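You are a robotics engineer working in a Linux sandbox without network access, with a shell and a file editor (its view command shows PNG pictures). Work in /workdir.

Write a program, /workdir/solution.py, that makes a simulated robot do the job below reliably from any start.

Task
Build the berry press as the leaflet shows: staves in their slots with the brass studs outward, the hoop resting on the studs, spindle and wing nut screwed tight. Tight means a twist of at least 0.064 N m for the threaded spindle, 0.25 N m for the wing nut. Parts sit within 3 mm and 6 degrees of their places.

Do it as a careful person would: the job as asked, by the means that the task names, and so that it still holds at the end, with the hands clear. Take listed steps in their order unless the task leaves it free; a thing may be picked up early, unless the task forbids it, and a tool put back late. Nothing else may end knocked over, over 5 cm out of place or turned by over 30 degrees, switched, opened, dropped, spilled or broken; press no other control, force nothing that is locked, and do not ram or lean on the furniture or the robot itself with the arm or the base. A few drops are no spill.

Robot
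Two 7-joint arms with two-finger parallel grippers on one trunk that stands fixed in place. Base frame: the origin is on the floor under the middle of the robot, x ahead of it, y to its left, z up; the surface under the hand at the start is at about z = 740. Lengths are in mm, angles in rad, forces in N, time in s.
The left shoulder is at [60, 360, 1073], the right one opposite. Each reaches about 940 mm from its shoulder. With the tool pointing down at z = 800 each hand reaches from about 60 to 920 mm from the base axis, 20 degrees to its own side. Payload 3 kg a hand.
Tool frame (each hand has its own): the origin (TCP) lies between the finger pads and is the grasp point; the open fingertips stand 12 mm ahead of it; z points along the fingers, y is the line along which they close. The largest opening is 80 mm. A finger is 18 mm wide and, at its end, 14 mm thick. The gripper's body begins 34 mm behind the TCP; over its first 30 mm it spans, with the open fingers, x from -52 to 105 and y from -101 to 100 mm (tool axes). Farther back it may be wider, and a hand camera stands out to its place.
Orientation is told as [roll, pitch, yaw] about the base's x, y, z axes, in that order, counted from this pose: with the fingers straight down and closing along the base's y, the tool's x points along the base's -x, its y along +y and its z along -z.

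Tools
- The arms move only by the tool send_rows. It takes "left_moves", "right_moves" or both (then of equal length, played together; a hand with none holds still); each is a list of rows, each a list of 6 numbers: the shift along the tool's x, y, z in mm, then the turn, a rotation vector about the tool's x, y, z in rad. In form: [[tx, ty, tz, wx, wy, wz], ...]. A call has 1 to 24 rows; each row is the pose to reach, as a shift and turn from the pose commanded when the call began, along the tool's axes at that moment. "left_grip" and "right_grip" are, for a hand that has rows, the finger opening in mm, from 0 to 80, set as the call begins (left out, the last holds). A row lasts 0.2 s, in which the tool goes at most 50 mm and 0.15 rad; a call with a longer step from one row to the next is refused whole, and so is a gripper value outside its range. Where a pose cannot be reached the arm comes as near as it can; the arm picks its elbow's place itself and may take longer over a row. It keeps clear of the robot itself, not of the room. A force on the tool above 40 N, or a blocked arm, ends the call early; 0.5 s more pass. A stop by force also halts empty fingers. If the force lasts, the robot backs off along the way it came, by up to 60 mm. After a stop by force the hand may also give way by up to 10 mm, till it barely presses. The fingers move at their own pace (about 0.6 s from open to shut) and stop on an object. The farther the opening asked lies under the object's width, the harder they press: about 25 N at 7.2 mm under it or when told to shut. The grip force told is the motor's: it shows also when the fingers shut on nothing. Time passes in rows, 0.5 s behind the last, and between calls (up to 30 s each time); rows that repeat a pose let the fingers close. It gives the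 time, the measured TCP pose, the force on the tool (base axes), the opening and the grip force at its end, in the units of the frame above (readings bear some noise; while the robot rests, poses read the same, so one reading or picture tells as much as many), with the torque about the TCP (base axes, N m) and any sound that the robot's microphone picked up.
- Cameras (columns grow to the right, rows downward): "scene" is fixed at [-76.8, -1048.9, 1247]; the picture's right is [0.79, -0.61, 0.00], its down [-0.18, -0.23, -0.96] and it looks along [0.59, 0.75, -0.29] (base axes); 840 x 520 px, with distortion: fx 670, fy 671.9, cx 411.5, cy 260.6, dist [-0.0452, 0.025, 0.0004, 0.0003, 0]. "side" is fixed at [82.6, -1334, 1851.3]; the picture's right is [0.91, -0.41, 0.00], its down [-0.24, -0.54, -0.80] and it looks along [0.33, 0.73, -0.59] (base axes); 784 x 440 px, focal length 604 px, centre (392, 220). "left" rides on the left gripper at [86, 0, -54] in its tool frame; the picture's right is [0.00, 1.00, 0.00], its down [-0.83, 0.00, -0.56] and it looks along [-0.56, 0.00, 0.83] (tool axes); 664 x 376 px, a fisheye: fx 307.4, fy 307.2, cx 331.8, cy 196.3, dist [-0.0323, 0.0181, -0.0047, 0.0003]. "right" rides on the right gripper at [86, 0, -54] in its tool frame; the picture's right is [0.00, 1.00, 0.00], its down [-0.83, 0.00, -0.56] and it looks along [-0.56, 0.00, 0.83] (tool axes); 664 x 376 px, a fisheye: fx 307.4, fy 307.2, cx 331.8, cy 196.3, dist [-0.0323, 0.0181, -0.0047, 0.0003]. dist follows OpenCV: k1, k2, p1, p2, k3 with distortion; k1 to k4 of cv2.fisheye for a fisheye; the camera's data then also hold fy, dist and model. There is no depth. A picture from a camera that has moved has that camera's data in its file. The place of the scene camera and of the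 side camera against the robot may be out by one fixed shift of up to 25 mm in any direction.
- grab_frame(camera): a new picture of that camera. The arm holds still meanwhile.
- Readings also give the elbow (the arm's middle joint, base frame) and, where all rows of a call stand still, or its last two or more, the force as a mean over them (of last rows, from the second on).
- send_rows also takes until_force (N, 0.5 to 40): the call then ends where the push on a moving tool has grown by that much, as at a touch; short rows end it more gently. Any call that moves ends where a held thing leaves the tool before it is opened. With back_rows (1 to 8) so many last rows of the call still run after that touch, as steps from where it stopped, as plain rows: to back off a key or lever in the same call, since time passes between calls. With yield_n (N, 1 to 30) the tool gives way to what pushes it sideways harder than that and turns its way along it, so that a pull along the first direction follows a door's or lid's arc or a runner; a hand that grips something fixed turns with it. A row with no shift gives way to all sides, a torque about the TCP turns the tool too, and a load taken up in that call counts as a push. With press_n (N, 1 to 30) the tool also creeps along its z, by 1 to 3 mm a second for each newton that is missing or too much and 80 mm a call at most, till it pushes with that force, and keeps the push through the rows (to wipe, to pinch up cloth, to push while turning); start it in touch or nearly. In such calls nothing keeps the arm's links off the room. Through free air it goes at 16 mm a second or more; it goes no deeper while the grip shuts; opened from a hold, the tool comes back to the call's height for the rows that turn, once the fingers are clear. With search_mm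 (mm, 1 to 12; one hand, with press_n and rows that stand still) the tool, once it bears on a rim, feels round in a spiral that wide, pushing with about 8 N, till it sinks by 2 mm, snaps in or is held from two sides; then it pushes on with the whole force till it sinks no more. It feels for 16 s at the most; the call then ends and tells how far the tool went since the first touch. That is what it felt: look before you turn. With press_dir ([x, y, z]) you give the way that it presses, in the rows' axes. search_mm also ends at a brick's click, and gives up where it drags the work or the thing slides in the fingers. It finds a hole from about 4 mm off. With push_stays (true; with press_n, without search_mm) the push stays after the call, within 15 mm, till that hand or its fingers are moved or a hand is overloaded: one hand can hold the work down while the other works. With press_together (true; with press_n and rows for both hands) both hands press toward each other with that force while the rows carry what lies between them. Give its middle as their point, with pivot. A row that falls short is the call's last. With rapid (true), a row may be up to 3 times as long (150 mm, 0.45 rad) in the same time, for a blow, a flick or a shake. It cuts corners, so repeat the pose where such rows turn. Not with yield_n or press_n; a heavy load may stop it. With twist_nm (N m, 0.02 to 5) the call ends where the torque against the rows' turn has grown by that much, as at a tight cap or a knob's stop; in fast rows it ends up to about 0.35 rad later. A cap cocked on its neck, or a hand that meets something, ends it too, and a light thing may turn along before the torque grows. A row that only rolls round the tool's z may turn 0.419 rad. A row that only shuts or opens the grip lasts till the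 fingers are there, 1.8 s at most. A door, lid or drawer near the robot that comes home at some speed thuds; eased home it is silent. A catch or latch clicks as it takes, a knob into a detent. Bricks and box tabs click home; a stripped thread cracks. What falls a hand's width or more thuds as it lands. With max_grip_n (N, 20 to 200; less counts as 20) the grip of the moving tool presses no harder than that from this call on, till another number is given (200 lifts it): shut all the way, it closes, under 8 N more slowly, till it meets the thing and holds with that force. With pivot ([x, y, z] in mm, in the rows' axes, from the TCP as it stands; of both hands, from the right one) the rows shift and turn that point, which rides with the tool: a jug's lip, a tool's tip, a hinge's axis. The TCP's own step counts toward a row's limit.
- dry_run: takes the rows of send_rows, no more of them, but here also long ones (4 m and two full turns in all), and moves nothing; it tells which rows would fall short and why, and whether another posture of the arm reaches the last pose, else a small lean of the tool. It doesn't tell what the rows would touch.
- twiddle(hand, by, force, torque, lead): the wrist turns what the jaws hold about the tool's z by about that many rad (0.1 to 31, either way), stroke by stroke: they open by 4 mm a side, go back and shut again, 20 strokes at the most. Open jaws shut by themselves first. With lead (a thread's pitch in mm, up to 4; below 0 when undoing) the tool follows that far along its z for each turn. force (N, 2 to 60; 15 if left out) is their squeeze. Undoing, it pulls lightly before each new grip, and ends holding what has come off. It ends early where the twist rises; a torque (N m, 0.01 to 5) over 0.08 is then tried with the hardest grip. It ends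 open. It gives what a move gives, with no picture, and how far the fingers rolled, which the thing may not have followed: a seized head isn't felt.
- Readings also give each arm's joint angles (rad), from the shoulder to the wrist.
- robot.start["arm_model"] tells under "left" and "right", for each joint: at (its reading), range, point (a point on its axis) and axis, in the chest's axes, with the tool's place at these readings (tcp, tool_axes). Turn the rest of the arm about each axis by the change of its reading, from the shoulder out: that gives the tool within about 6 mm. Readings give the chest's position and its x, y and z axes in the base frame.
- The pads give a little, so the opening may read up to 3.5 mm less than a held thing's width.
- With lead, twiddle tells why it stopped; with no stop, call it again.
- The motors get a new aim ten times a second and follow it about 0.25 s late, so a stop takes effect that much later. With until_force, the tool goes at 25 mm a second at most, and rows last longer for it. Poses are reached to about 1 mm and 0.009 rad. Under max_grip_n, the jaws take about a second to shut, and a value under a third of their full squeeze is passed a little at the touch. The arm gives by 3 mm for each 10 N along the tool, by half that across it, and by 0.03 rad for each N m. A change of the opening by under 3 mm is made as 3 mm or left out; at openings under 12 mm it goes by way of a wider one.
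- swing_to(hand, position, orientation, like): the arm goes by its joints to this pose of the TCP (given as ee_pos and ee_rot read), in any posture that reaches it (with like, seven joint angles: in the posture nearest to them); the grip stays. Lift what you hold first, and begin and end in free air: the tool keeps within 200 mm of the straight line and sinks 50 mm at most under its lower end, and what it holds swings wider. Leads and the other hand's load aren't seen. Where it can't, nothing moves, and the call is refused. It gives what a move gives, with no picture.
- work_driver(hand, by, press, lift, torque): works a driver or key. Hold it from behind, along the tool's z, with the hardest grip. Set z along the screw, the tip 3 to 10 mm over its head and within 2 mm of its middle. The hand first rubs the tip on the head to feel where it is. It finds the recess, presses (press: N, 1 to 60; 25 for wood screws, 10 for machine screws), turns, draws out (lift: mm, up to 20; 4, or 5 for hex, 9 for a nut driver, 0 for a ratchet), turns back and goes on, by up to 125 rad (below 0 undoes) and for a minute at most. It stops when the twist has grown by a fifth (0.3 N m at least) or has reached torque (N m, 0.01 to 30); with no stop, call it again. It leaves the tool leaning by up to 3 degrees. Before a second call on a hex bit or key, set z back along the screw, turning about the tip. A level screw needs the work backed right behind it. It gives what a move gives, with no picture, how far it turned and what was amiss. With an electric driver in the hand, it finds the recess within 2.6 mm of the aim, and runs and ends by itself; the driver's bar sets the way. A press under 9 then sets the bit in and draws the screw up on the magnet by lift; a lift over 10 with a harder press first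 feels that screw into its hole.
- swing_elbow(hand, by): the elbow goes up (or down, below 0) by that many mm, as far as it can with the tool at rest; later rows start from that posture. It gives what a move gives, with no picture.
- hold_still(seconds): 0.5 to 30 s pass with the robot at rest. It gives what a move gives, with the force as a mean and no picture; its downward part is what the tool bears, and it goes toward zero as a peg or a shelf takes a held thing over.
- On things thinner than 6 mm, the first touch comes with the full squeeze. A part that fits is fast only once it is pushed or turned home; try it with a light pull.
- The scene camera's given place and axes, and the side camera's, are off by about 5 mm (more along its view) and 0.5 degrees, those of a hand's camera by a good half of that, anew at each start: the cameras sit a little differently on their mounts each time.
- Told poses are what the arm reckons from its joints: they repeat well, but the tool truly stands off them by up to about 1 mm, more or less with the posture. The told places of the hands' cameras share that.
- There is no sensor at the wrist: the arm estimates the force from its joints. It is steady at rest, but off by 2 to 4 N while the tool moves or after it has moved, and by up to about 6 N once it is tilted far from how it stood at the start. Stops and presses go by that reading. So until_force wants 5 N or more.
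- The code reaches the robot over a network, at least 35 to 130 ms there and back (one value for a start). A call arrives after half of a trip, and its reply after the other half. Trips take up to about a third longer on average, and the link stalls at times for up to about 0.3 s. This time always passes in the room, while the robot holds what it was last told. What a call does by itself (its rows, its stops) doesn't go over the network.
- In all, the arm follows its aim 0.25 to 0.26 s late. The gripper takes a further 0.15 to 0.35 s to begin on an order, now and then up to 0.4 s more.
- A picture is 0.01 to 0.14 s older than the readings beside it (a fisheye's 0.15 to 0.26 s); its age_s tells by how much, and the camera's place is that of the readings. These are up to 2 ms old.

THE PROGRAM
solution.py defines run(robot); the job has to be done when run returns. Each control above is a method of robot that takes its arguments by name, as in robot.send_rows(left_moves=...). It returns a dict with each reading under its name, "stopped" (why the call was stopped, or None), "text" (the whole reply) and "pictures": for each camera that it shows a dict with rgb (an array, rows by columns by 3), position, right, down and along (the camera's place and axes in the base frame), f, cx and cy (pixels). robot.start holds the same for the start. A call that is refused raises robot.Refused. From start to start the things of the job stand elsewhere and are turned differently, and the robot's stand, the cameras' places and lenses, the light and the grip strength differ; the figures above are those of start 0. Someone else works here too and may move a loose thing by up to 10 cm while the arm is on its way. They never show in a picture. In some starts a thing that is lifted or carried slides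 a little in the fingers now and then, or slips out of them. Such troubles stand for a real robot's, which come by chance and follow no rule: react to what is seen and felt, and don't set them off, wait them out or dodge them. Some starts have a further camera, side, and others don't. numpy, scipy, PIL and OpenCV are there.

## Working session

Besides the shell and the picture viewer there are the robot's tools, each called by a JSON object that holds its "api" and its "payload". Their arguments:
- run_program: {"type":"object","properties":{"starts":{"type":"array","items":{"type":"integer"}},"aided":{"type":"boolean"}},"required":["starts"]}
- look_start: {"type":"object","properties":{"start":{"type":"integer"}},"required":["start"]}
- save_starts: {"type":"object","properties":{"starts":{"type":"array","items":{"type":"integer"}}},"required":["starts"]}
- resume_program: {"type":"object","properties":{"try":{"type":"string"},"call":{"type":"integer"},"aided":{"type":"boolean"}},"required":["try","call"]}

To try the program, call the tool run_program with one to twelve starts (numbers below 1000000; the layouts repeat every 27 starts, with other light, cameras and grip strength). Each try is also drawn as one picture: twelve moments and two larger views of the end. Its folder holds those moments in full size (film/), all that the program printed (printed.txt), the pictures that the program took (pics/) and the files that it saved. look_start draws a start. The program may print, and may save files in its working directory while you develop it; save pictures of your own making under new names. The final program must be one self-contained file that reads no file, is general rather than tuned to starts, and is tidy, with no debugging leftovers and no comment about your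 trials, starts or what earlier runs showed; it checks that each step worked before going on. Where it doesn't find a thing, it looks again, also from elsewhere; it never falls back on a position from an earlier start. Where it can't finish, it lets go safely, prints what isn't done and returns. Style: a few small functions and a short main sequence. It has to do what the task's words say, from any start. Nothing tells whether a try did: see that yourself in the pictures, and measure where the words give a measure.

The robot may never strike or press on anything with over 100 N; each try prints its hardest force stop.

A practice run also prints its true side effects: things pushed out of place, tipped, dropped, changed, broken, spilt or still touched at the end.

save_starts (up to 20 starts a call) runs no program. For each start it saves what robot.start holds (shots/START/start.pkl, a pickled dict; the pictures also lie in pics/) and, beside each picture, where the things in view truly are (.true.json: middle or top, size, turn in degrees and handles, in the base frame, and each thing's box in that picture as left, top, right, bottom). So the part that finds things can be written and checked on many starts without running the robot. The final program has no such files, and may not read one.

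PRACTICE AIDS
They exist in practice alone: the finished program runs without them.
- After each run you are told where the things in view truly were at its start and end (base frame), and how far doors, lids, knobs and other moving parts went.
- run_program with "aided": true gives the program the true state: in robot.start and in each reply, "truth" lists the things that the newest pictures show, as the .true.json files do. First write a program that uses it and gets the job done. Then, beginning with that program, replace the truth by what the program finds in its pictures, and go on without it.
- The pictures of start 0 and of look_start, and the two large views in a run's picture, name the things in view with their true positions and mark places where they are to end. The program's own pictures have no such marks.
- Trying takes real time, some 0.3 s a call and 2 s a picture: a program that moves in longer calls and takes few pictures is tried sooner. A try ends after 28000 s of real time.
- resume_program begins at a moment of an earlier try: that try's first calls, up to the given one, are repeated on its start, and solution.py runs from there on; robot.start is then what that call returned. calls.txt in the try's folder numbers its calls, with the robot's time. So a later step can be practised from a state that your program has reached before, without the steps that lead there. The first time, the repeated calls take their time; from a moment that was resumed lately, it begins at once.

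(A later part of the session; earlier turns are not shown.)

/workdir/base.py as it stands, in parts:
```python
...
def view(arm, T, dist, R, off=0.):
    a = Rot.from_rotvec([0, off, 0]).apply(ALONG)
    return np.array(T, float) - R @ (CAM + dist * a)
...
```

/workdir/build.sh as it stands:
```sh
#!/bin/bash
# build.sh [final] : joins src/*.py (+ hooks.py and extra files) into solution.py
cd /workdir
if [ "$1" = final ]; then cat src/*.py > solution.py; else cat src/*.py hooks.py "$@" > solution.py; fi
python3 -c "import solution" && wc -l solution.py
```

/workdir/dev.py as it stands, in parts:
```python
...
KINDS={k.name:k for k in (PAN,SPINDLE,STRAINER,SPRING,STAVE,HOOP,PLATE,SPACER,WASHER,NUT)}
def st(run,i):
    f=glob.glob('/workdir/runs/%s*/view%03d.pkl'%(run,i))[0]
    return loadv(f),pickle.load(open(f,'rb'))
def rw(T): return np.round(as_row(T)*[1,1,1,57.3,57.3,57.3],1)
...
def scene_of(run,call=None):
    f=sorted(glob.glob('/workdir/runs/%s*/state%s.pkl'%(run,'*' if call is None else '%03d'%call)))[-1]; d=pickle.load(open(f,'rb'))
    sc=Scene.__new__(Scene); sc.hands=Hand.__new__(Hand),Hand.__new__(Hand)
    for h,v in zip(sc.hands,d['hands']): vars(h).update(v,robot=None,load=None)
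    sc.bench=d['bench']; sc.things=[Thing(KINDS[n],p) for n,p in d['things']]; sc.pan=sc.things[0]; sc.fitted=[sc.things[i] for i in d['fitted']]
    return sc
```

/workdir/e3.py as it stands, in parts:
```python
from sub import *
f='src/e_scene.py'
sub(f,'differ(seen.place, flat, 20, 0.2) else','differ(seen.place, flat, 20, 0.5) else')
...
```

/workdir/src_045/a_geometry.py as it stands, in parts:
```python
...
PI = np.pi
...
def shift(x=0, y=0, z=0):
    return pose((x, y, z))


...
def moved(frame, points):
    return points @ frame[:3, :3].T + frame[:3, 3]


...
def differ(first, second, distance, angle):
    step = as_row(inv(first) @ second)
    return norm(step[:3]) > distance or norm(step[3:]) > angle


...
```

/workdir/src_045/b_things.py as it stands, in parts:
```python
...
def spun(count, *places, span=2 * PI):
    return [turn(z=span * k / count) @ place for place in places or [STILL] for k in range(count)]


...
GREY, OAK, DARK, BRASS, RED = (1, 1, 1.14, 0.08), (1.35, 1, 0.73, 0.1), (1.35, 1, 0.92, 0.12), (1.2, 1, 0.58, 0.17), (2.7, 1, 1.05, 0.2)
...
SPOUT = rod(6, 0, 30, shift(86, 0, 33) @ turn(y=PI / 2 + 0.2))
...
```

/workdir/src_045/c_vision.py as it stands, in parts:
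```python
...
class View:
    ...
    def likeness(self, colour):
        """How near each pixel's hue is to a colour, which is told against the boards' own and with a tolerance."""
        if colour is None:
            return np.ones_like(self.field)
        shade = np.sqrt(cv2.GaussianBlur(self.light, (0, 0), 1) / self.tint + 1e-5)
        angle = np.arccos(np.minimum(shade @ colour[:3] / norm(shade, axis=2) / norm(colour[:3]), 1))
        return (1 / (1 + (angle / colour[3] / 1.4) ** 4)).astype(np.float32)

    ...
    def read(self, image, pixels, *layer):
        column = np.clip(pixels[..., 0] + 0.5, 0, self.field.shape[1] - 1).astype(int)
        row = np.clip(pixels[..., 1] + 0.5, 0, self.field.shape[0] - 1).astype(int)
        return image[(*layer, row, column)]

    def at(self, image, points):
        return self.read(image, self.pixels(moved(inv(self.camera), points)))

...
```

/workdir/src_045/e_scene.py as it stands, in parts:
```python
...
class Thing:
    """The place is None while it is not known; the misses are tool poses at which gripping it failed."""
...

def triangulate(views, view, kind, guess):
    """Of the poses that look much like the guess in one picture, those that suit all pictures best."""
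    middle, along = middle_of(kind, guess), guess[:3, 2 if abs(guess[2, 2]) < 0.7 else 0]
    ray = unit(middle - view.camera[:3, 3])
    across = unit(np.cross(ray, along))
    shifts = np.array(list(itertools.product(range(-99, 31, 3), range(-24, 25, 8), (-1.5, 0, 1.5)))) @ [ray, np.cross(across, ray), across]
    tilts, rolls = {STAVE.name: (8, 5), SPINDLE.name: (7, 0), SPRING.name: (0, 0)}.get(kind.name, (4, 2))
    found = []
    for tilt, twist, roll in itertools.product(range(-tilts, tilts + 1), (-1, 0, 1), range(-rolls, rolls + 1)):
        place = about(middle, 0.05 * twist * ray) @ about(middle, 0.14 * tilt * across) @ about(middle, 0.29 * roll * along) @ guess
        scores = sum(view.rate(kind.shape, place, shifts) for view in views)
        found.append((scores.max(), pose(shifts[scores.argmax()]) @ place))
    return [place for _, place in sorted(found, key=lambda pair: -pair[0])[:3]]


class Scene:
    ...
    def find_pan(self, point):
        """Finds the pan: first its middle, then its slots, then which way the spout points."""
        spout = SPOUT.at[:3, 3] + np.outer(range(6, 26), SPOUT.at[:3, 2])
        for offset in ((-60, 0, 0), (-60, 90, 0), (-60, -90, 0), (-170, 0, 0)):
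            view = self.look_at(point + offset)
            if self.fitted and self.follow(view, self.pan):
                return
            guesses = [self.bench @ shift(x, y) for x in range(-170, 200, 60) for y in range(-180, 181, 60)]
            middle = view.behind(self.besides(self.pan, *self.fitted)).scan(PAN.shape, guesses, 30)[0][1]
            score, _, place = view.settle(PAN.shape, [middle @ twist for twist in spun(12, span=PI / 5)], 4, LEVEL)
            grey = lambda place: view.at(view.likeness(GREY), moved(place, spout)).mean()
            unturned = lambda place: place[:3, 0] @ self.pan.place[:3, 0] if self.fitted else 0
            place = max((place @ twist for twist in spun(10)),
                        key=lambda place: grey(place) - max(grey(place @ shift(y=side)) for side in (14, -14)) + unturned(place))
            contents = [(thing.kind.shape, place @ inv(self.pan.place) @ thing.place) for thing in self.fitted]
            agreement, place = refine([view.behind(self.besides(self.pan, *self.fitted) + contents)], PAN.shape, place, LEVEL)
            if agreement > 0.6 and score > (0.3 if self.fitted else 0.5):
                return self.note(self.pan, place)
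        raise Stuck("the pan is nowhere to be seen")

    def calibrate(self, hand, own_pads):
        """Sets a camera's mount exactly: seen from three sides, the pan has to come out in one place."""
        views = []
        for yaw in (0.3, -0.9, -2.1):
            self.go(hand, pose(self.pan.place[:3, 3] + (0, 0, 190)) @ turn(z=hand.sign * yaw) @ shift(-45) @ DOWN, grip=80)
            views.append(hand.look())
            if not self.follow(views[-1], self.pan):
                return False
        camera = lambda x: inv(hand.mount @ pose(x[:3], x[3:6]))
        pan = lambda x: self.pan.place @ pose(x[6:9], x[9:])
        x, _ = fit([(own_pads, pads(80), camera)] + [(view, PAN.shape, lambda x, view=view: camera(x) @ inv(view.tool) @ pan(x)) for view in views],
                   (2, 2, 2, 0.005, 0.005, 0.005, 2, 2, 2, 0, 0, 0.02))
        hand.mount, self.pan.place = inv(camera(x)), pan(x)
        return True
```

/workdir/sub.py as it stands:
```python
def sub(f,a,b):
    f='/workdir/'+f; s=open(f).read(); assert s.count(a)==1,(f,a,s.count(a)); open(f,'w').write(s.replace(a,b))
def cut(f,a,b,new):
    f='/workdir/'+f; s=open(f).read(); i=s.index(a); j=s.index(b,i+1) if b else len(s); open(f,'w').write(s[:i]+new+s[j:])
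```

View /workdir/runs/046_start272/film.png

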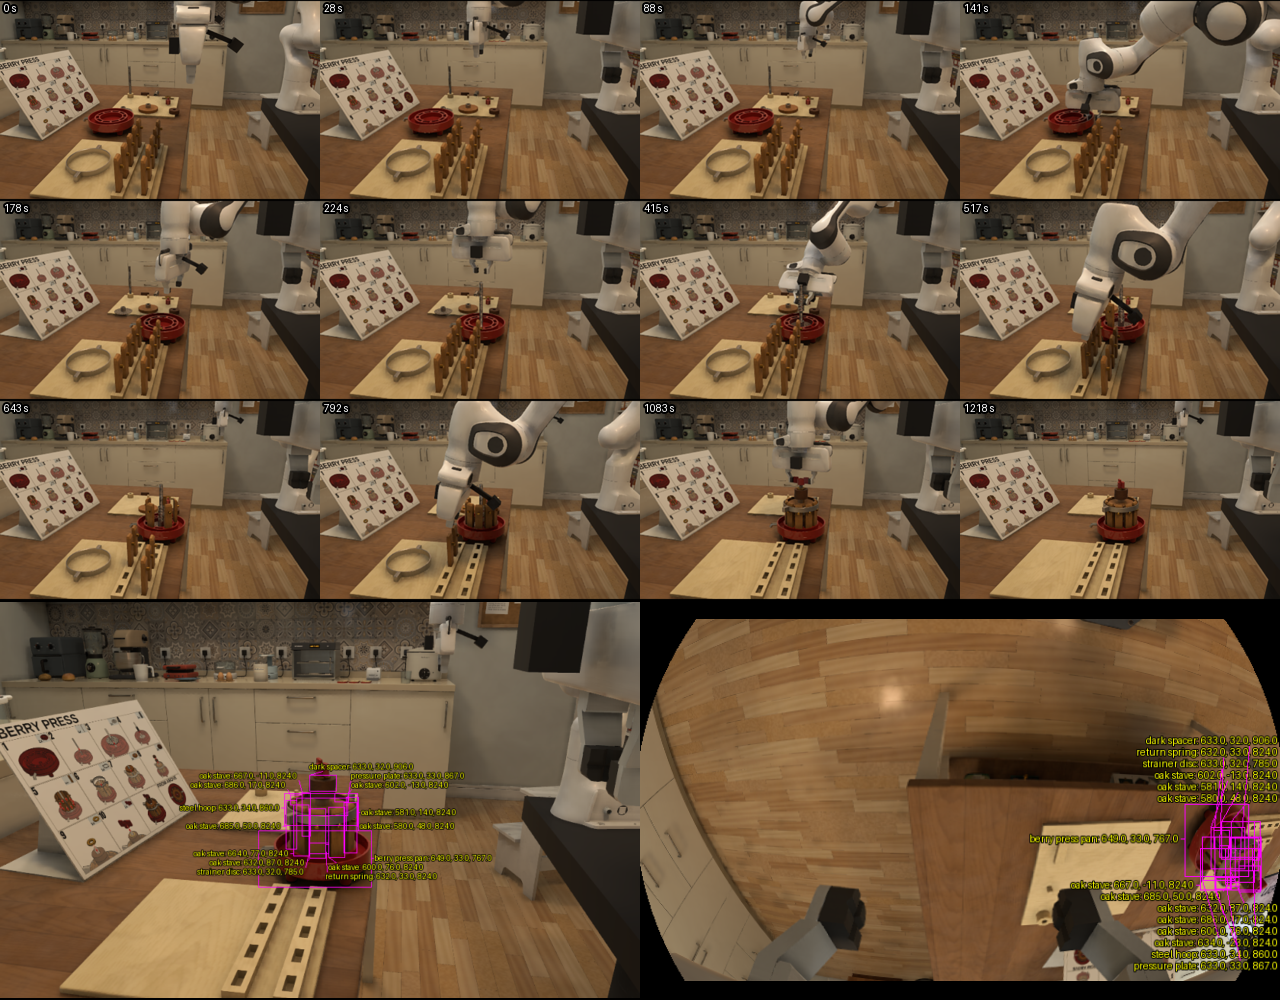

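```bash
cd /workdir && ls runs/046_start272/pics | grep png | head -34 | tr '\n' ' '; cat dev.py | head -70; cat runs/046_start272/pics/017_right.json | head -c 700
```

```text
000_left.png 000_right.png 000_scene.png 000_side.png 005_left.png 007_right.png 011_left.png 017_right.png 024_right.png 029_right.png 034_right.png 039_right.png 044_right.png 049_right.png 055_left.png 060_left.png 071_left.png 076_left.png 080_left.png 085_left.png 091_right.png 095_right.png 100_right.png 104_right.png 112_right.png 117_right.png 124_right.png 137_right.png 141_right.png 149_right.png 153_right.png 161_right.png 166_right.png 174_right.png import glob,pickle,json,time,sys
exec(open('/workdir/src/a_geometry.py').read())
import os
for _f in ('b_things','c_vision','d_hand','e_scene','f_plan','g_work'):
    if os.path.exists(f'/workdir/src/{_f}.py'): exec(compile(open(f'/workdir/src/{_f}.py').read(),_f,'exec'))
np.set_printoptions(precision=3,suppress=True,linewidth=170)
def toolof(rep,side):
    T=np.eye(4); T[:3,:3]=Rotation.from_euler('xyz',rep[side+'_ee_rot']).as_matrix()@np.diag([-1.,1,-1]); T[:3,3]=rep[side+'_ee_pos']; return T
def camof(p):
    T=np.eye(4); u,_,vt=np.linalg.svd(np.array([p['right'],p['down'],p['along']],float).T); T[:3,:3]=u@vt; T[:3,3]=p['position']; return T
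def overlay(v,things,size=500,half=None,label=None,rgb=None):
    uv=np.vstack([v.pixels(moved(inv(v.camera)@T,v.visible(s,inv(v.camera)@T)[:,0])) for s,T in things]+[np.zeros((0,2))])
    if not len(uv): uv=np.array([[332.,188]])
    c=(uv.min(0)+uv.max(0))/2; half=half or max((uv.max(0)-uv.min(0)).max()/2+12,25); sc=size/2/half
    M=np.array([[-sc,0,size/2+sc*c[0]],[0,-sc,size/2+sc*c[1]]])
    im=cv2.warpAffine(topic(v),M,(size,size),flags=cv2.INTER_CUBIC)
    for p in uv@M[:,:2].T+M[:,2]: cv2.circle(im,(int(p[0]*16),int(p[1]*16)),14,(0,255,0),-1,cv2.LINE_AA,4)
    if label: cv2.putText(im,label,(4,16),0,.5,(0,0,0),3); cv2.putText(im,label,(4,16),0,.5,(0,255,255),1)
    return im
def topic(v): return (np.clip(v.light*1.7,0,1)**(1/2.2)*255).astype(np.uint8)[:,:,::-1].copy()
def sheet(ims,out='v/a.png',n=3):
    ims=list(ims)
    while len(ims)%n: ims.append(ims[0]*0)
    cv2.imwrite(out,np.vstack([np.hstack(ims[i:i+n]) for i in range(0,len(ims),n)]))
def loadv(f,mount=None):
    d=pickle.load(open(f,'rb')); p=d['picture']; p['rgb']=cv2.imdecode(p['rgb'],1)
    v=View(p,d['tool'],d['opening'],d['mount'] if mount is None else mount,d.get('tint',np.ones(3))); v.pic=p; v.mount=d['mount']; return v
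def truth(s):
    T={}
    for f in glob.glob(f'/workdir/shots/{s%27}/pics/*.true.json'):
        for t in json.load(open(f))['things']: T[(t['name'],tuple(t['centre']))]=t
    return list(T.values())
RUNS={55:'runs/015_start55',**{s:f'runs/016_start{s}' for s in (57,60,61,70,73)}}
def refv(s,i):
    M={(a,b):m for a,b,m in pickle.load(open('/workdir/G.pkl','rb'))[1]}
    return loadv(RUNS[s]+'/view%03d.pkl'%i,M[(s,4 if i<10 else 15)])
def ortho(v,x0,x1,y0,y1,z,res=.5,grid=50):
    X,Y=np.meshgrid(np.arange(x1,x0,-res),np.arange(y1,y0,-res),indexing='ij'); P=np.stack([X,Y,X*0+z],-1)
    uv=v.pixels(moved(inv(v.camera),P)).astype(np.float32); im=cv2.remap(topic(v),uv,None,cv2.INTER_CUBIC)
    for x in range(x0//grid*grid,x1,grid):
        r=int((x1-x)/res); cv2.putText(im,str(x),(0,r),0,.45,(255,255,0),1)
        for y in range(y0//grid*grid,y1,grid): cv2.drawMarker(im,(int((y1-y)/res),r),(255,255,0),0,7)
    for y in range(y0//grid*grid,y1,grid): cv2.putText(im,str(y),(int((y1-y)/res),12),0,.45,(255,255,0),1)
    return im
KINDS={k.name:k for k in (PAN,SPINDLE,STRAINER,SPRING,STAVE,HOOP,PLATE,SPACER,WASHER,NUT)}
def st(run,i):
    f=glob.glob('/workdir/runs/%s*/view%03d.pkl'%(run,i))[0]
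    return loadv(f),pickle.load(open(f,'rb'))
def rw(T): return np.round(as_row(T)*[1,1,1,57.3,57.3,57.3],1)
def fitsof(run):
    f=open(glob.glob('/workdir/runs/%s*/fits.pkl'%run)[0],'rb'); fits=[]
    while True:
        try: fits.append(pickle.load(f))
        except EOFError: return fits
def scene_of(run,call=None):
    f=sorted(glob.glob('/workdir/runs/%s*/state%s.pkl'%(run,'*' if call is None else '%03d'%call)))[-1]; d=pickle.load(open(f,'rb'))
    sc=Scene.__new__(Scene); sc.hands=Hand.__new__(Hand),Hand.__new__(Hand)
    for h,v in zip(sc.hands,d['hands']): vars(h).update(v,robot=None,load=None)
    sc.bench=d['bench']; sc.things=[Thing(KINDS[n],p) for n,p in d['things']]; sc.pan=sc.things[0]; sc.fitted=[sc.things[i] for i in d['fitted']]
    return sc
{"position": [572.6, -80.3, 1077.1], "right": [0.0004, 1.0, -0.0005], "down": [0.8273, -0.0001, 0.5617], "along": [0.5617, -0.0007, -0.8273], "f": 307.4, "cx": 331.8, "cy": 196.3, "fy": 307.2, "dist": [-0.0323, 0.0181, -0.0047, 0.0003], "model": "fisheye", "age_s": 0.231}
```

```bash
cd /workdir && python3 - <<'EOF'
import cv2,numpy as np
ims=[]
for n in ('024_right','141_right','149_right','153_right','161_right','166_right'):
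    im=cv2.imread(f'runs/046_start272/pics/{n}.png'); cv2.putText(im,n,(4,16),0,.5,(0,255,255),1); ims.append(im)
cv2.imwrite('v/a.png',np.vstack([np.hstack(ims[i:i+2]) for i in (0,2,4)]))
EOF
```

```text
(no output)
```

View /workdir/v/a.png

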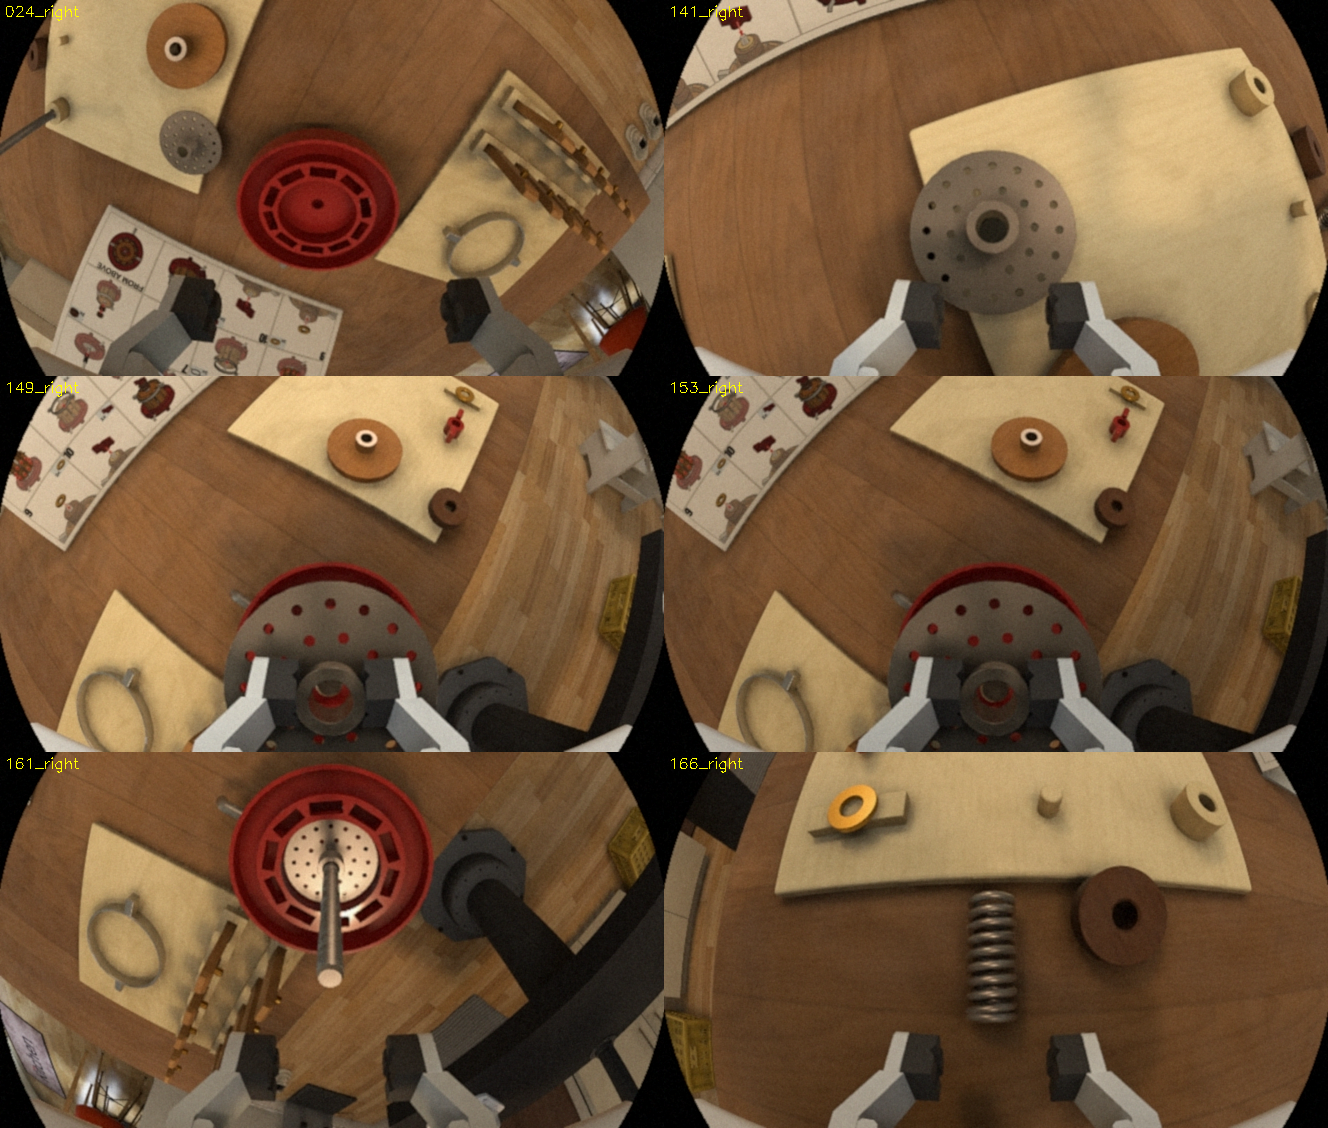

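```bash
cd /workdir && python3 - <<'EOF'
import cv2,numpy as np
ims=[]
for n in ('060_left','071_left','076_left','080_left','085_left','091_right'):
    im=cv2.imread(f'runs/046_start272/pics/{n}.png'); cv2.putText(im,n,(4,16),0,.5,(0,255,255),1); ims.append(im)
cv2.imwrite('v/a.png',np.vstack([np.hstack(ims[i:i+2]) for i in (0,2,4)]))
EOF
```

```text
(no output)
```

View /workdir/v/a.png

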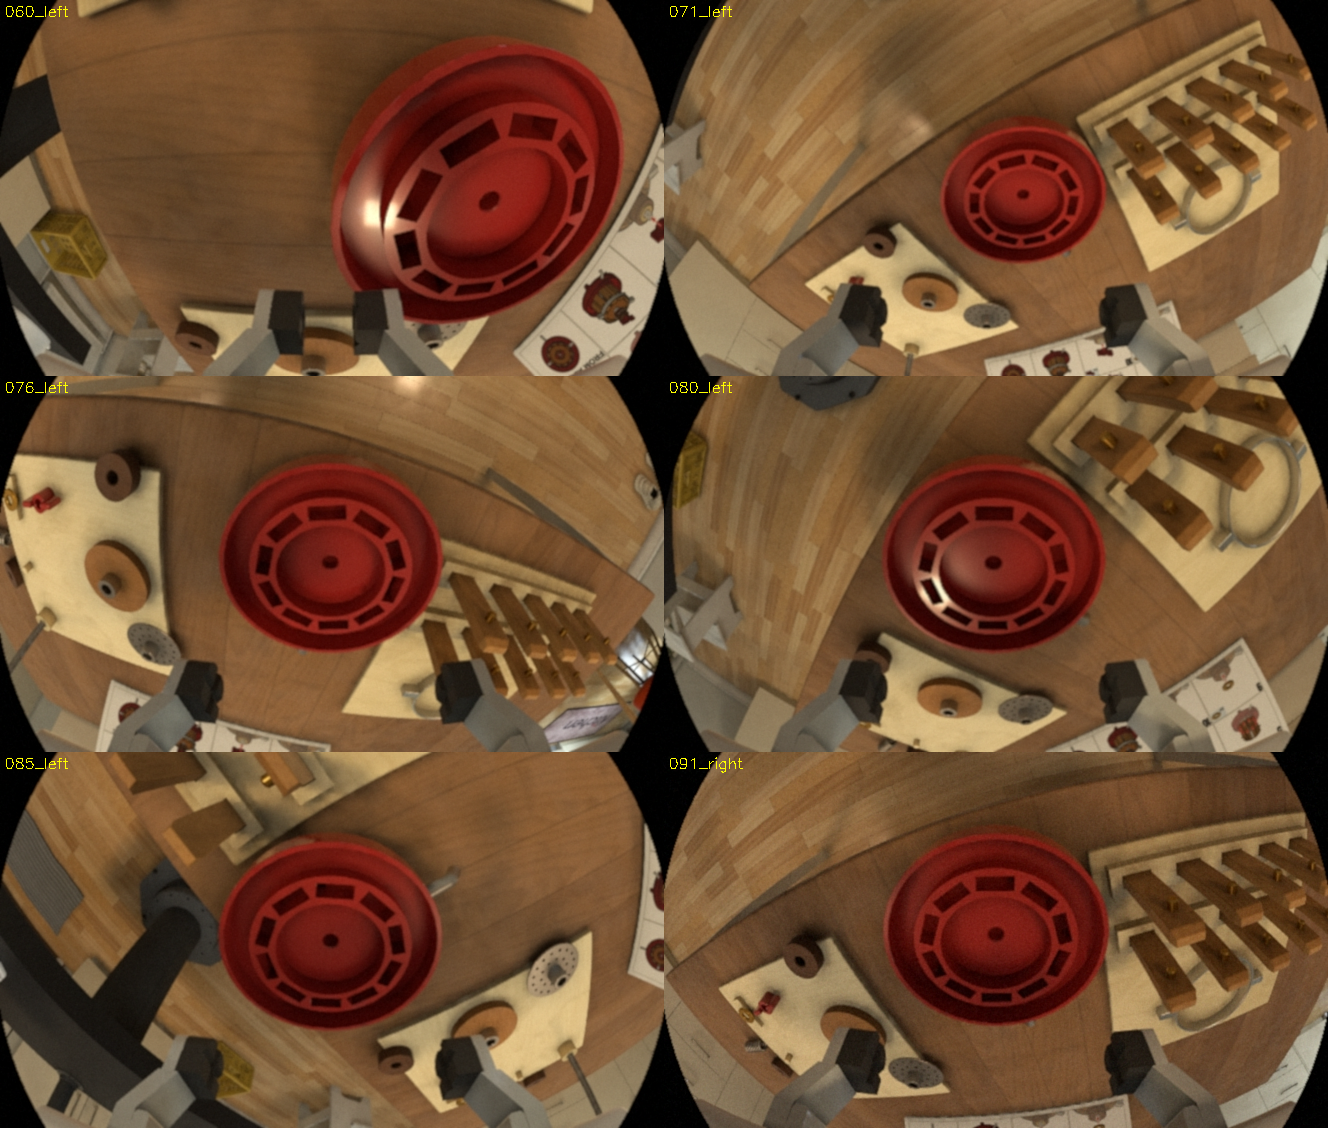

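```bash
cd /workdir && cat > t88.py <<'EOF'
from dev import *
import re
spout = SPOUT.at[:3, 3] + np.outer(range(6, 26), SPOUT.at[:3, 2])
def ev(view,place):
    grey=lambda side: view.at(view.likeness(GREY), moved(place@shift(y=side), spout)).mean()
    return grey(0)-max(grey(14),grey(-14))
out=[]
for d in sorted(glob.glob('runs/04[0345]_start*')):
    L=open(d+'/log.txt').read().split('\n')
    # calibration views: tool height = pan + 190, opening 80
    vs=[]
    for i in range(8,45):
        try: v,dd=st(d[5:],i)
        except Exception: break
        pan=dd['things'][0][1]
        if pan is not None and abs(v.tool[2,3]-pan[2,3]-190)<3 and abs(norm((v.tool-pan)[:2,3])-45)<4: vs.append((v,pan))
    if len(vs)<6: print(d,len(vs)); continue
    vs=vs[-6:]; pan=vs[-1][1]
    E=np.array([[ev(v,pan@t) for t in spun(10)] for v,_ in vs])
    def top(e): o=np.argsort(-e); return f'{o[0]} {e[o[0]]:.2f}/{e[o[1]]:.2f}'
    print(d[5:],'yaw %4.0f'%rw(pan)[5],'| L',top(E[:3].sum(0)),'| R',top(E[3:].sum(0)),'| all',top(E.sum(0)),'| per view',np.round(E[:,E.sum(0).argmax()],1))
EOF
python3 t88.py
```

```text
040_start217 yaw  -12 | L 0 0.66/0.16 | R 0 0.95/-0.02 | all 0 1.61/0.14 | per view [-0.   0.   0.6 -0.   0.1  0.9]
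040_start218 yaw -178 | L 5 0.52/0.17 | R 5 0.92/0.02 | all 5 1.44/0.13 | per view [-0.   0.1  0.4 -0.   0.   0.9]
040_start221 yaw  170 | L 0 1.39/0.02 | R 0 1.23/-0.01 | all 0 2.61/-0.02 | per view [ 0.9  0.4  0.2  0.8  0.5 -0. ]
040_start222 yaw  178 | L 0 1.73/-0.01 | R 0 1.74/-0.00 | all 0 3.47/-0.02 | per view [0.9 0.7 0.1 0.9 0.7 0.1]
040_start224 yaw  175 | L 0 1.95/0.02 | R 0 1.43/-0.02 | all 0 3.38/-0.01 | per view [0.9 0.8 0.2 0.7 0.7 0. ]
040_start226 yaw  174 | L 0 2.09/-0.01 | R 0 1.91/-0.01 | all 0 4.00/-0.05 | per view [0.9 0.9 0.2 1.  0.9 0. ]
040_start228 yaw -175 | L 0 1.34/0.00 | R 0 1.40/0.06 | all 0 2.74/-0.02 | per view [0.8 0.5 0.  0.6 0.6 0.2]
040_start229 yaw  178 | L 0 1.43/0.02 | R 0 1.74/-0.00 | all 0 3.17/-0.00 | per view [0.9 0.4 0.1 0.9 0.8 0.1]
040_start231 yaw  176 | L 0 1.73/-0.02 | R 0 1.81/-0.01 | all 0 3.55/-0.04 | per view [0.9 0.7 0.2 0.9 0.7 0.2]
040_start233 yaw  173 | L 0 1.44/0.00 | R 0 1.58/-0.01 | all 0 3.02/-0.04 | per view [0.9 0.4 0.2 0.7 0.8 0.1]
040_start236 yaw -175 | L 0 1.17/-0.00 | R 0 1.75/-0.02 | all 0 2.92/-0.02 | per view [ 0.9  0.4 -0.1  0.8  0.7  0.2]
040_start240 yaw  174 | L 0 2.00/0.00 | R 0 1.84/-0.01 | all 0 3.84/-0.02 | per view [1.  0.8 0.2 0.9 0.9 0. ]
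043_start217 yaw  -10 | L 0 0.65/0.00 | R 0 1.08/-0.01 | all 0 1.72/-0.03 | per view [-0.   0.1  0.6 -0.   0.1  0.9]
043_start222 yaw -178 | L 0 1.58/0.09 | R 0 1.86/-0.01 | all 0 3.44/0.07 | per view [0.9 0.6 0.  0.9 0.8 0.2]
043_start223 yaw  177 | L 0 1.89/0.09 | R 0 1.80/-0.00 | all 0 3.69/0.08 | per view [1.  0.8 0.1 0.9 0.8 0.1]
runs/043_start236 0
043_start240 yaw  174 | L 0 1.98/-0.01 | R 0 1.87/-0.01 | all 0 3.85/-0.03 | per view [0.9 0.8 0.3 0.9 0.9 0.1]
043_start241 yaw  177 | L 0 1.63/-0.02 | R 0 1.49/-0.03 | all 0 3.12/-0.06 | per view [0.9 0.7 0.1 0.8 0.6 0.1]
043_start242 yaw -178 | L 0 1.45/-0.03 | R 0 1.63/-0.03 | all 0 3.09/-0.10 | per view [0.9 0.6 0.  0.8 0.7 0.1]
043_start243 yaw -179 | L 0 1.33/0.02 | R 0 1.58/-0.02 | all 0 2.91/-0.04 | per view [0.6 0.7 0.  0.7 0.7 0.2]
043_start244 yaw  167 | L 5 0.68/0.33 | R 5 0.95/-0.04 | all 5 1.63/0.26 | per view [-0.  -0.   0.7 -0.   0.1  0.9]
043_start245 yaw  -36 | L 1 0.72/0.01 | R 1 0.85/-0.02 | all 1 1.57/-0.05 | per view [-0.  -0.   0.7 -0.   0.   0.8]
043_start246 yaw  175 | L 0 1.74/0.04 | R 0 1.83/-0.01 | all 0 3.57/0.03 | per view [0.9 0.7 0.1 0.9 0.8 0.1]
043_start247 yaw -180 | L 0 1.94/0.00 | R 0 1.52/-0.00 | all 0 3.46/-0.01 | per view [0.9 0.9 0.1 0.6 0.9 0. ]
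044_start250 yaw  178 | L 0 1.80/0.24 | R 0 1.79/-0.01 | all 0 3.59/0.21 | per view [0.9 0.7 0.2 0.9 0.8 0.1]
044_start251 yaw  175 | L 0 1.78/0.04 | R 0 1.71/-0.01 | all 0 3.49/-0.02 | per view [0.7 0.9 0.2 0.9 0.8 0. ]
044_start252 yaw  178 | L 0 1.47/-0.04 | R 0 1.53/-0.02 | all 0 3.00/-0.09 | per view [ 0.8  0.7 -0.   0.8  0.7  0. ]
044_start253 yaw  174 | L 0 1.96/0.02 | R 0 1.92/-0.02 | all 0 3.88/-0.03 | per view [0.9 0.9 0.1 1.  0.9 0.1]
044_start254 yaw  168 | L 0 1.47/-0.00 | R 0 1.67/-0.00 | all 0 3.14/-0.01 | per view [ 0.9  0.6 -0.   0.9  0.8 -0. ]
044_start255 yaw -174 | L 0 1.44/-0.00 | R 0 2.00/0.06 | all 0 3.44/-0.01 | per view [0.9 0.5 0.  0.9 0.8 0.3]
044_start256 yaw  178 | L 0 1.46/0.02 | R 0 1.77/-0.00 | all 0 3.23/0.01 | per view [0.9 0.5 0.  0.9 0.8 0.1]
044_start257 yaw -180 | L 0 1.53/-0.02 | R 0 1.64/-0.02 | all 0 3.17/-0.07 | per view [0.9 0.6 0.  0.7 0.7 0.2]
044_start258 yaw  177 | L 0 1.54/-0.02 | R 0 1.78/-0.02 | all 0 3.32/-0.05 | per view [0.8 0.7 0.1 0.9 0.8 0.1]
044_start259 yaw  172 | L 0 1.05/0.02 | R 0 1.58/-0.01 | all 0 2.63/-0.02 | per view [ 0.6  0.6 -0.1  0.9  0.6  0.1]
044_start260 yaw  173 | L 0 1.78/0.01 | R 0 1.79/-0.02 | all 0 3.57/-0.03 | per view [0.9 0.8 0.1 0.9 0.8 0.1]
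044_start261 yaw  174 | L 0 1.39/-0.00 | R 0 1.87/-0.01 | all 0 3.27/-0.01 | per view [ 0.9  0.5 -0.   0.9  0.8  0.2]
045_start217 yaw  168 | L 5 0.45/0.01 | R 5 1.04/-0.03 | all 5 1.49/-0.03 | per view [ 0.   0.   0.4 -0.   0.1  0.9]
045_start218 yaw    3 | L 0 0.58/0.10 | R 0 0.76/0.05 | all 0 1.35/0.07 | per view [-0.   0.1  0.5 -0.   0.   0.7]
045_start243 yaw -180 | L 0 1.56/-0.00 | R 0 1.61/-0.03 | all 0 3.17/-0.07 | per view [0.8 0.7 0.  0.7 0.7 0.2]
045_start250 yaw  177 | L 0 1.92/0.23 | R 0 1.84/-0.02 | all 0 3.77/0.21 | per view [0.9 0.7 0.3 0.9 0.8 0.1]
045_start251 yaw  174 | L 0 1.61/0.01 | R 0 1.73/0.02 | all 0 3.34/-0.00 | per view [0.6 0.8 0.2 0.9 0.8 0. ]
045_start252 yaw  178 | L 0 1.49/-0.03 | R 0 1.67/-0.01 | all 0 3.16/-0.09 | per view [ 0.8  0.7 -0.   0.8  0.8  0.1]
045_start253 yaw  174 | L 0 1.98/0.02 | R 0 1.94/-0.02 | all 0 3.92/-0.02 | per view [0.9 0.9 0.1 0.9 0.9 0.1]
045_start254 yaw  168 | L 0 1.59/0.00 | R 0 1.69/-0.00 | all 0 3.28/-0.01 | per view [ 0.9  0.7  0.   0.9  0.8 -0. ]
045_start255 yaw -174 | L 0 1.41/0.00 | R 0 1.99/0.10 | all 0 3.40/-0.02 | per view [ 0.9  0.5 -0.   0.9  0.7  0.3]
045_start257 yaw  180 | L 0 1.55/-0.03 | R 0 1.74/-0.03 | all 0 3.30/-0.06 | per view [ 0.9  0.6 -0.   0.8  0.7  0.2]
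045_start258 yaw  177 | L 0 1.75/-0.03 | R 0 1.77/-0.01 | all 0 3.52/-0.03 | per view [0.9 0.7 0.1 0.9 0.7 0.2]
045_start261 yaw  175 | L 0 1.22/-0.01 | R 0 1.88/0.11 | all 0 3.10/0.03 | per view [ 0.9  0.5 -0.2  0.9  0.8  0.2]
```

```bash
cd /workdir && python3 - <<'EOF'
from sub import *
sub('src/e_scene.py','''def triangulate(views, view, kind, guess):''','''def along_spout(views, place, before=None):
    """Turns the pan's pose by whole slots till its x points along the grey spout. Where that hardly shows, it points as before."""
    spout = SPOUT.at[:3, 3] + np.outer(range(6, 26), SPOUT.at[:3, 2])
    grey = lambda view, place: view.at(view.likeness(GREY), moved(place, spout)).mean()
    shows = lambda place: sum(grey(view, place) - max(grey(view, place @ shift(y=side)) for side in (14, -14)) for view in views)
    unturned = lambda place: before is not None and not differ(before, place, np.inf, PI / 10)
    return max((place @ twist for twist in spun(10)), key=lambda place: shows(place) + 0.45 * unturned(place))


def triangulate(views, view, kind, guess):''')
sub('src/e_scene.py','''        spout = SPOUT.at[:3, 3] + np.outer(range(6, 26), SPOUT.at[:3, 2])
        for offset''','''        for offset''')
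cut('src/e_scene.py','''            grey = lambda place: view.at(view.likeness(GREY), moved(place, spout)).mean()
            unturned''','''            contents = [''','''            place = along_spout([view], place, self.pan.place)
''')
sub('src/e_scene.py','''inv(camera(x)), pan(x)
''','''inv(camera(x)), along_spout(views, pan(x))
''')
EOF
./build.sh final; grep -n "def find_pan" -A 20 src/e_scene.py; cat > t89.py <<'EOF'
from dev import *
# offline smoke test of find_pan + calibrate on stored views
for run in ('043_start245','043_start244','045_start217','044_start250'):
    sc=scene_of(run); V=[st(run,i) for i in range(1,30)]
    cal=[i for i,(v,dd) in enumerate(V) if dd['things'][0][1] is not None and abs(v.tool[2,3]-dd['things'][0][1][2,3]-190)<3 and abs(norm((v.tool-dd['things'][0][1])[:2,3])-45)<4][-6:]
    v,dd=V[cal[0]-1]; sc.things=[Thing(KINDS[n],p) for n,p,f in dd['things']]; sc.pan=sc.things[0]; sc.fitted=[]
    sc.look_at=lambda *a:v; sc.find_pan(sc.pan.place[:3,3]); print(run,'found',rw(sc.pan.place)); sc.go=lambda *a,**k:None
    for h,idx,pad in zip(sc.hands,(cal[:3],cal[3:]),(0,1)):
        it=iter([V[i][0] for i in idx]); h.look=lambda:next(it); h.mount=V[idx[0]][1]['mount']; pv=V[pad][0]; pv.camera=pv.tool@h.mount
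        print('  ',sc.calibrate(h,pv),rw(sc.pan.place))
    sc.find_pan(sc.pan.place[:3,3]); print('   again',rw(sc.pan.place))
    sc.pan.place=None; sc.find_pan(np.zeros(3)); print('   fresh',rw(sc.pan.place))
EOF
python3 t89.py
```

```text
1462 solution.py
320:    def find_pan(self, point):
321-        """Finds the pan: first its middle, then its slots, then which way the spout points."""
322-        for offset in ((-60, 0, 0), (-60, 90, 0), (-60, -90, 0), (-170, 0, 0)):
323-            view = self.look_at(point + offset)
324-            if self.fitted and self.follow(view, self.pan):
325-                return
326-            guesses = [self.bench @ shift(x, y) for x in range(-170, 200, 60) for y in range(-180, 181, 60)]
327-            middle = view.behind(self.besides(self.pan, *self.fitted)).scan(PAN.shape, guesses, 30)[0][1]
328-            score, _, place = view.settle(PAN.shape, [middle @ twist for twist in spun(12, span=PI / 5)], 4, LEVEL)
329-            place = along_spout([view], place, self.pan.place)
330-            contents = [(thing.kind.shape, place @ inv(self.pan.place) @ thing.place) for thing in self.fitted]
331-            agreement, place = refine([view.behind(self.besides(self.pan, *self.fitted) + contents)], PAN.shape, place, LEVEL)
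332-            if agreement > 0.6 and score > (0.3 if self.fitted else 0.5):
333-                return self.note(self.pan, place)
334-        raise Stuck("the pan is nowhere to be seen")
335-
336-    def calibrate(self, hand, own_pads):
337-        """Sets a camera's mount exactly: seen from three sides, the pan has to come out in one place."""
338-        views = []
339-        for yaw in (0.3, -0.9, -2.1):
340-            self.go(hand, pose(self.pan.place[:3, 3] + (0, 0, 190)) @ turn(z=hand.sign * yaw) @ shift(-45) @ DOWN, grip=80)
043_start245 found [632.2  32.  740.4   0.    0.  179.9]
   True [632.2  31.6 740.6   0.    0.   -0.2]
   True [632.1  31.  739.7   0.    0.   -0.3]
   again [632.2  32.  740.4   0.    0.   -0.1]
   fresh [632.2  32.  740.4   0.    0.  -36.1]
043_start244 found [615.3  52.  739.8   0.    0.   94.9]
   True [614.9  52.8 739.7   0.    0.  -13. ]
   True [614.8  52.3 739.6   0.    0.  -13.1]
   again [615.3  52.  739.8   0.    0.  -13.1]
   fresh [615.3  52.  739.8   0.    0.  166.9]
045_start217 found [615.3  55.4 739.2   0.    0.   96.5]
   True [615.3  54.1 740.    0.    0.  -11.7]
   True [614.9  54.3 739.9   0.    0.  -11.6]
   again [615.4  55.4 739.2   0.    0.  -11.5]
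   fresh [615.4  55.4 739.2   0.    0.  168.5]
044_start250 found [638.5 -18.6 738.7   0.    0.  177.5]
   True [638.5 -16.4 739.6   0.    0.  177.8]
   True [638.2 -17.1 739.6   0.    0.  177.6]
   again [638.5 -18.6 738.7   0.    0.  177.5]
   fresh [638.5 -18.6 738.7   0.    0.  177.5]
```

```bash
cd /workdir && for d in runs/044_start*; do grep -n -B3 "over 40\|above 40\|40 N" $d/log.txt | grep -v "^--" | cut -c1-230 | sed "s|^|${d#runs/044_start} |" | head -12; done | grep -v "^252" | head -60
```

```text
(no output)
```

```bash
cd /workdir && cat > ends.py <<'EOF'
import cv2,numpy as np,glob,sys
ims=[]
for d in sorted(glob.glob(f'runs/{sys.argv[1]}_start*')):
    f=[p for p in sorted(glob.glob(d+'/pics/*.png'),key=lambda p:int(p.split('/')[-1].split('_')[0]))][-1]
    im=cv2.imread(f)[0:300,182:482]; im=cv2.resize(im[::-1,::-1],(330,330)); cv2.putText(im,d[-3:],(4,16),0,.5,(0,255,255),1); ims.append(im)
while len(ims)%4: ims.append(ims[0]*0)
cv2.imwrite('v/a.png',np.vstack([np.hstack(ims[i:i+4]) for i in range(0,len(ims),4)]))
EOF
python3 ends.py 046
```

```text
(no output)
```

View /workdir/v/a.png

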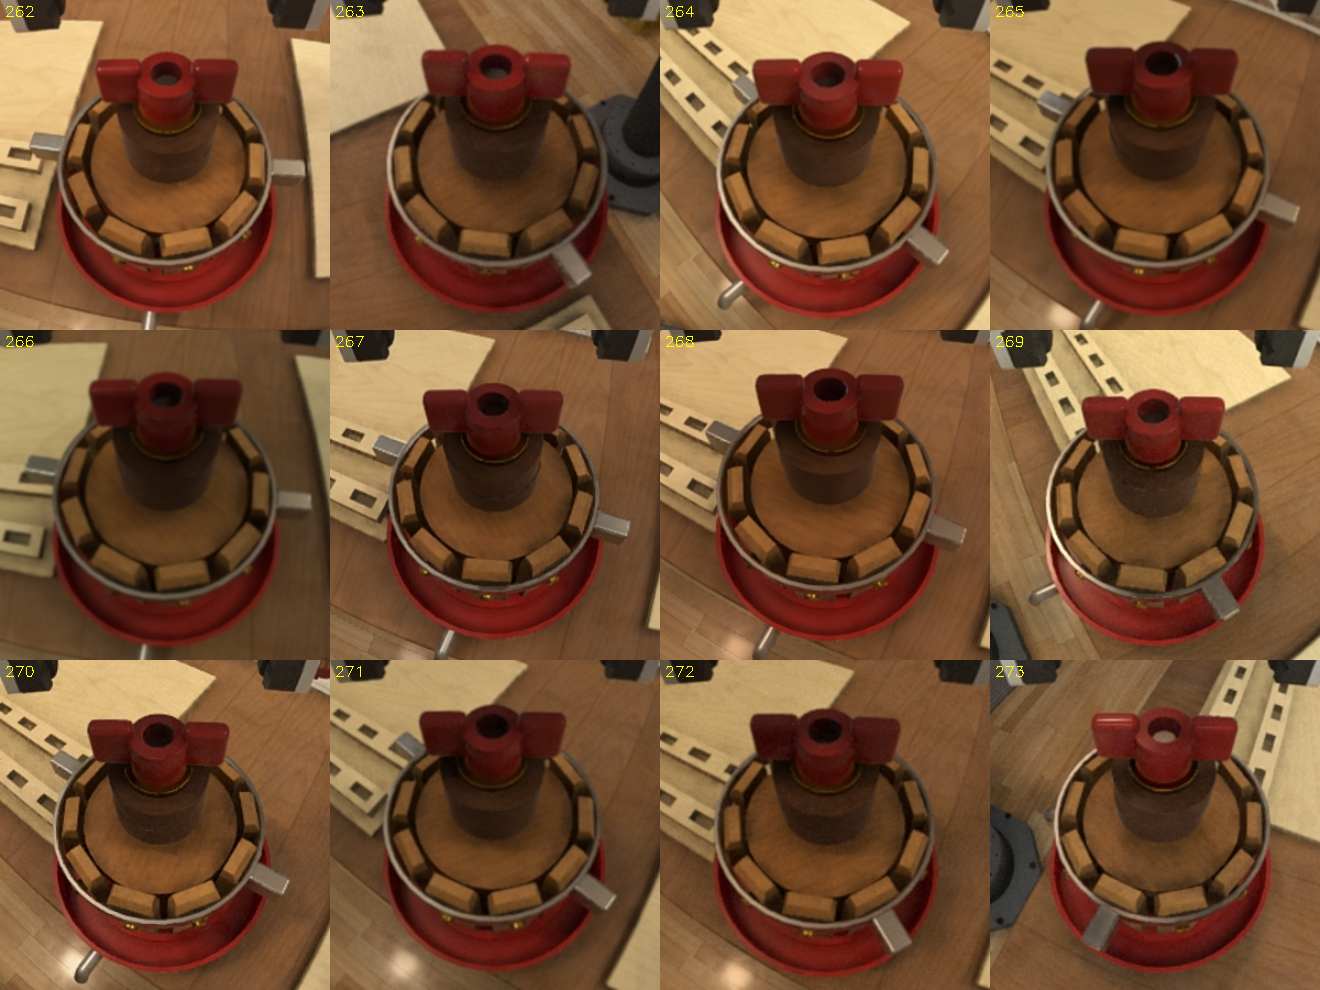

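```bash
cd /workdir && cat runs/04[034]_start*/log.txt | grep "  ! " | awk '{$1="";$2="";print}' | sed -E 's/\[.*//' | sort | uniq -c | sort -rn | head -20; for s in 262 268 271; do grep -v "send_rows$\|hold_still$\|grab_frame$" runs/046_start$s/calls.txt | head -5; done
```

```text
    121   ! send l F touch 
     70   ! send r F touch 
     41   ! send r 
     34   ! twid r the twist at the wrist rose to the torque asked for 
     34   ! twid r 
     20   ! send l 
     14   ! send r the held thing left the tool 
      9   ! send r the torque grew by the amount asked 
      8   ! send l the held thing left the tool 
      7   ! send l F passed its limit at 42 N (the readings are from after the stop) 
      7   ! send l F passed its limit at 41 N (the readings are from after the stop) 
      5   ! send l F passed its limit at 40 N (the readings are from after the stop) 
      2   ! send l F passed its limit at 44 N (the readings are from after the stop) 
      2   ! send l F passed its limit at 43 N (the readings are from after the stop) 
      1   ! send r F passed its limit at 40 N (the readings are from after the stop) 
      1   ! send l the torque grew by the amount asked 
123 290.6 s twiddle
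124 333.5 s twiddle
102 271.0 s twiddle
103 305.5 s twiddle
109 270.6 s twiddle
110 314.3 s twiddle
```

```bash
cd /workdir && ./build.sh && grep -n "passed its limit" -B6 runs/04[034]_start*/log.txt | grep -v start252 | cut -c1-200 | head -20
```

```text
1559 solution.py
runs/040_start222/log.txt-13-[34 75s]   CONFIRM v7 wing nut True 0.53 0.65 [ 583. -146.  751.] axis [-0.97  0.24 -0.02] from [ 584. -146.  749.]
runs/040_start222/log.txt-14-[34 75s]   search v6 spring 0.43 0.42 [ 535.1 -368.2  751.1   -3.    90.     3. ]
runs/040_start222/log.txt-15-[46 91s]   CONFIRM v10 spring True 0.45 0.55 [ 558. -368.  751.] axis [ 1.   -0.07  0.  ] from [ 563. -366.  751.]
runs/040_start222/log.txt-16-[55 114s]   search v14 hoop 0.60 0.67 [823.7 252.7 750.    0.    0.   -1.5]
runs/040_start222/log.txt-17-[55 114s] plan pan right cost 5.2 at [857.   0. 740.] lean 0.00>0.00 wound 0.2>0.0
runs/040_start222/log.txt-18-[63 135s]   took, opening 4.4 off [-0.5  0.   0.1 -0.   0.  -0. ]
runs/040_start222/log.txt:19:[64 138s]   ! send r F passed its limit at 40 N (the readings are from after the stop) [625.1, 13.4, 796.0] [-2.0, 0.4, 0.9] 4.4  stopped in row 15 (right hand): the force
--
--
--
--
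--
--
```

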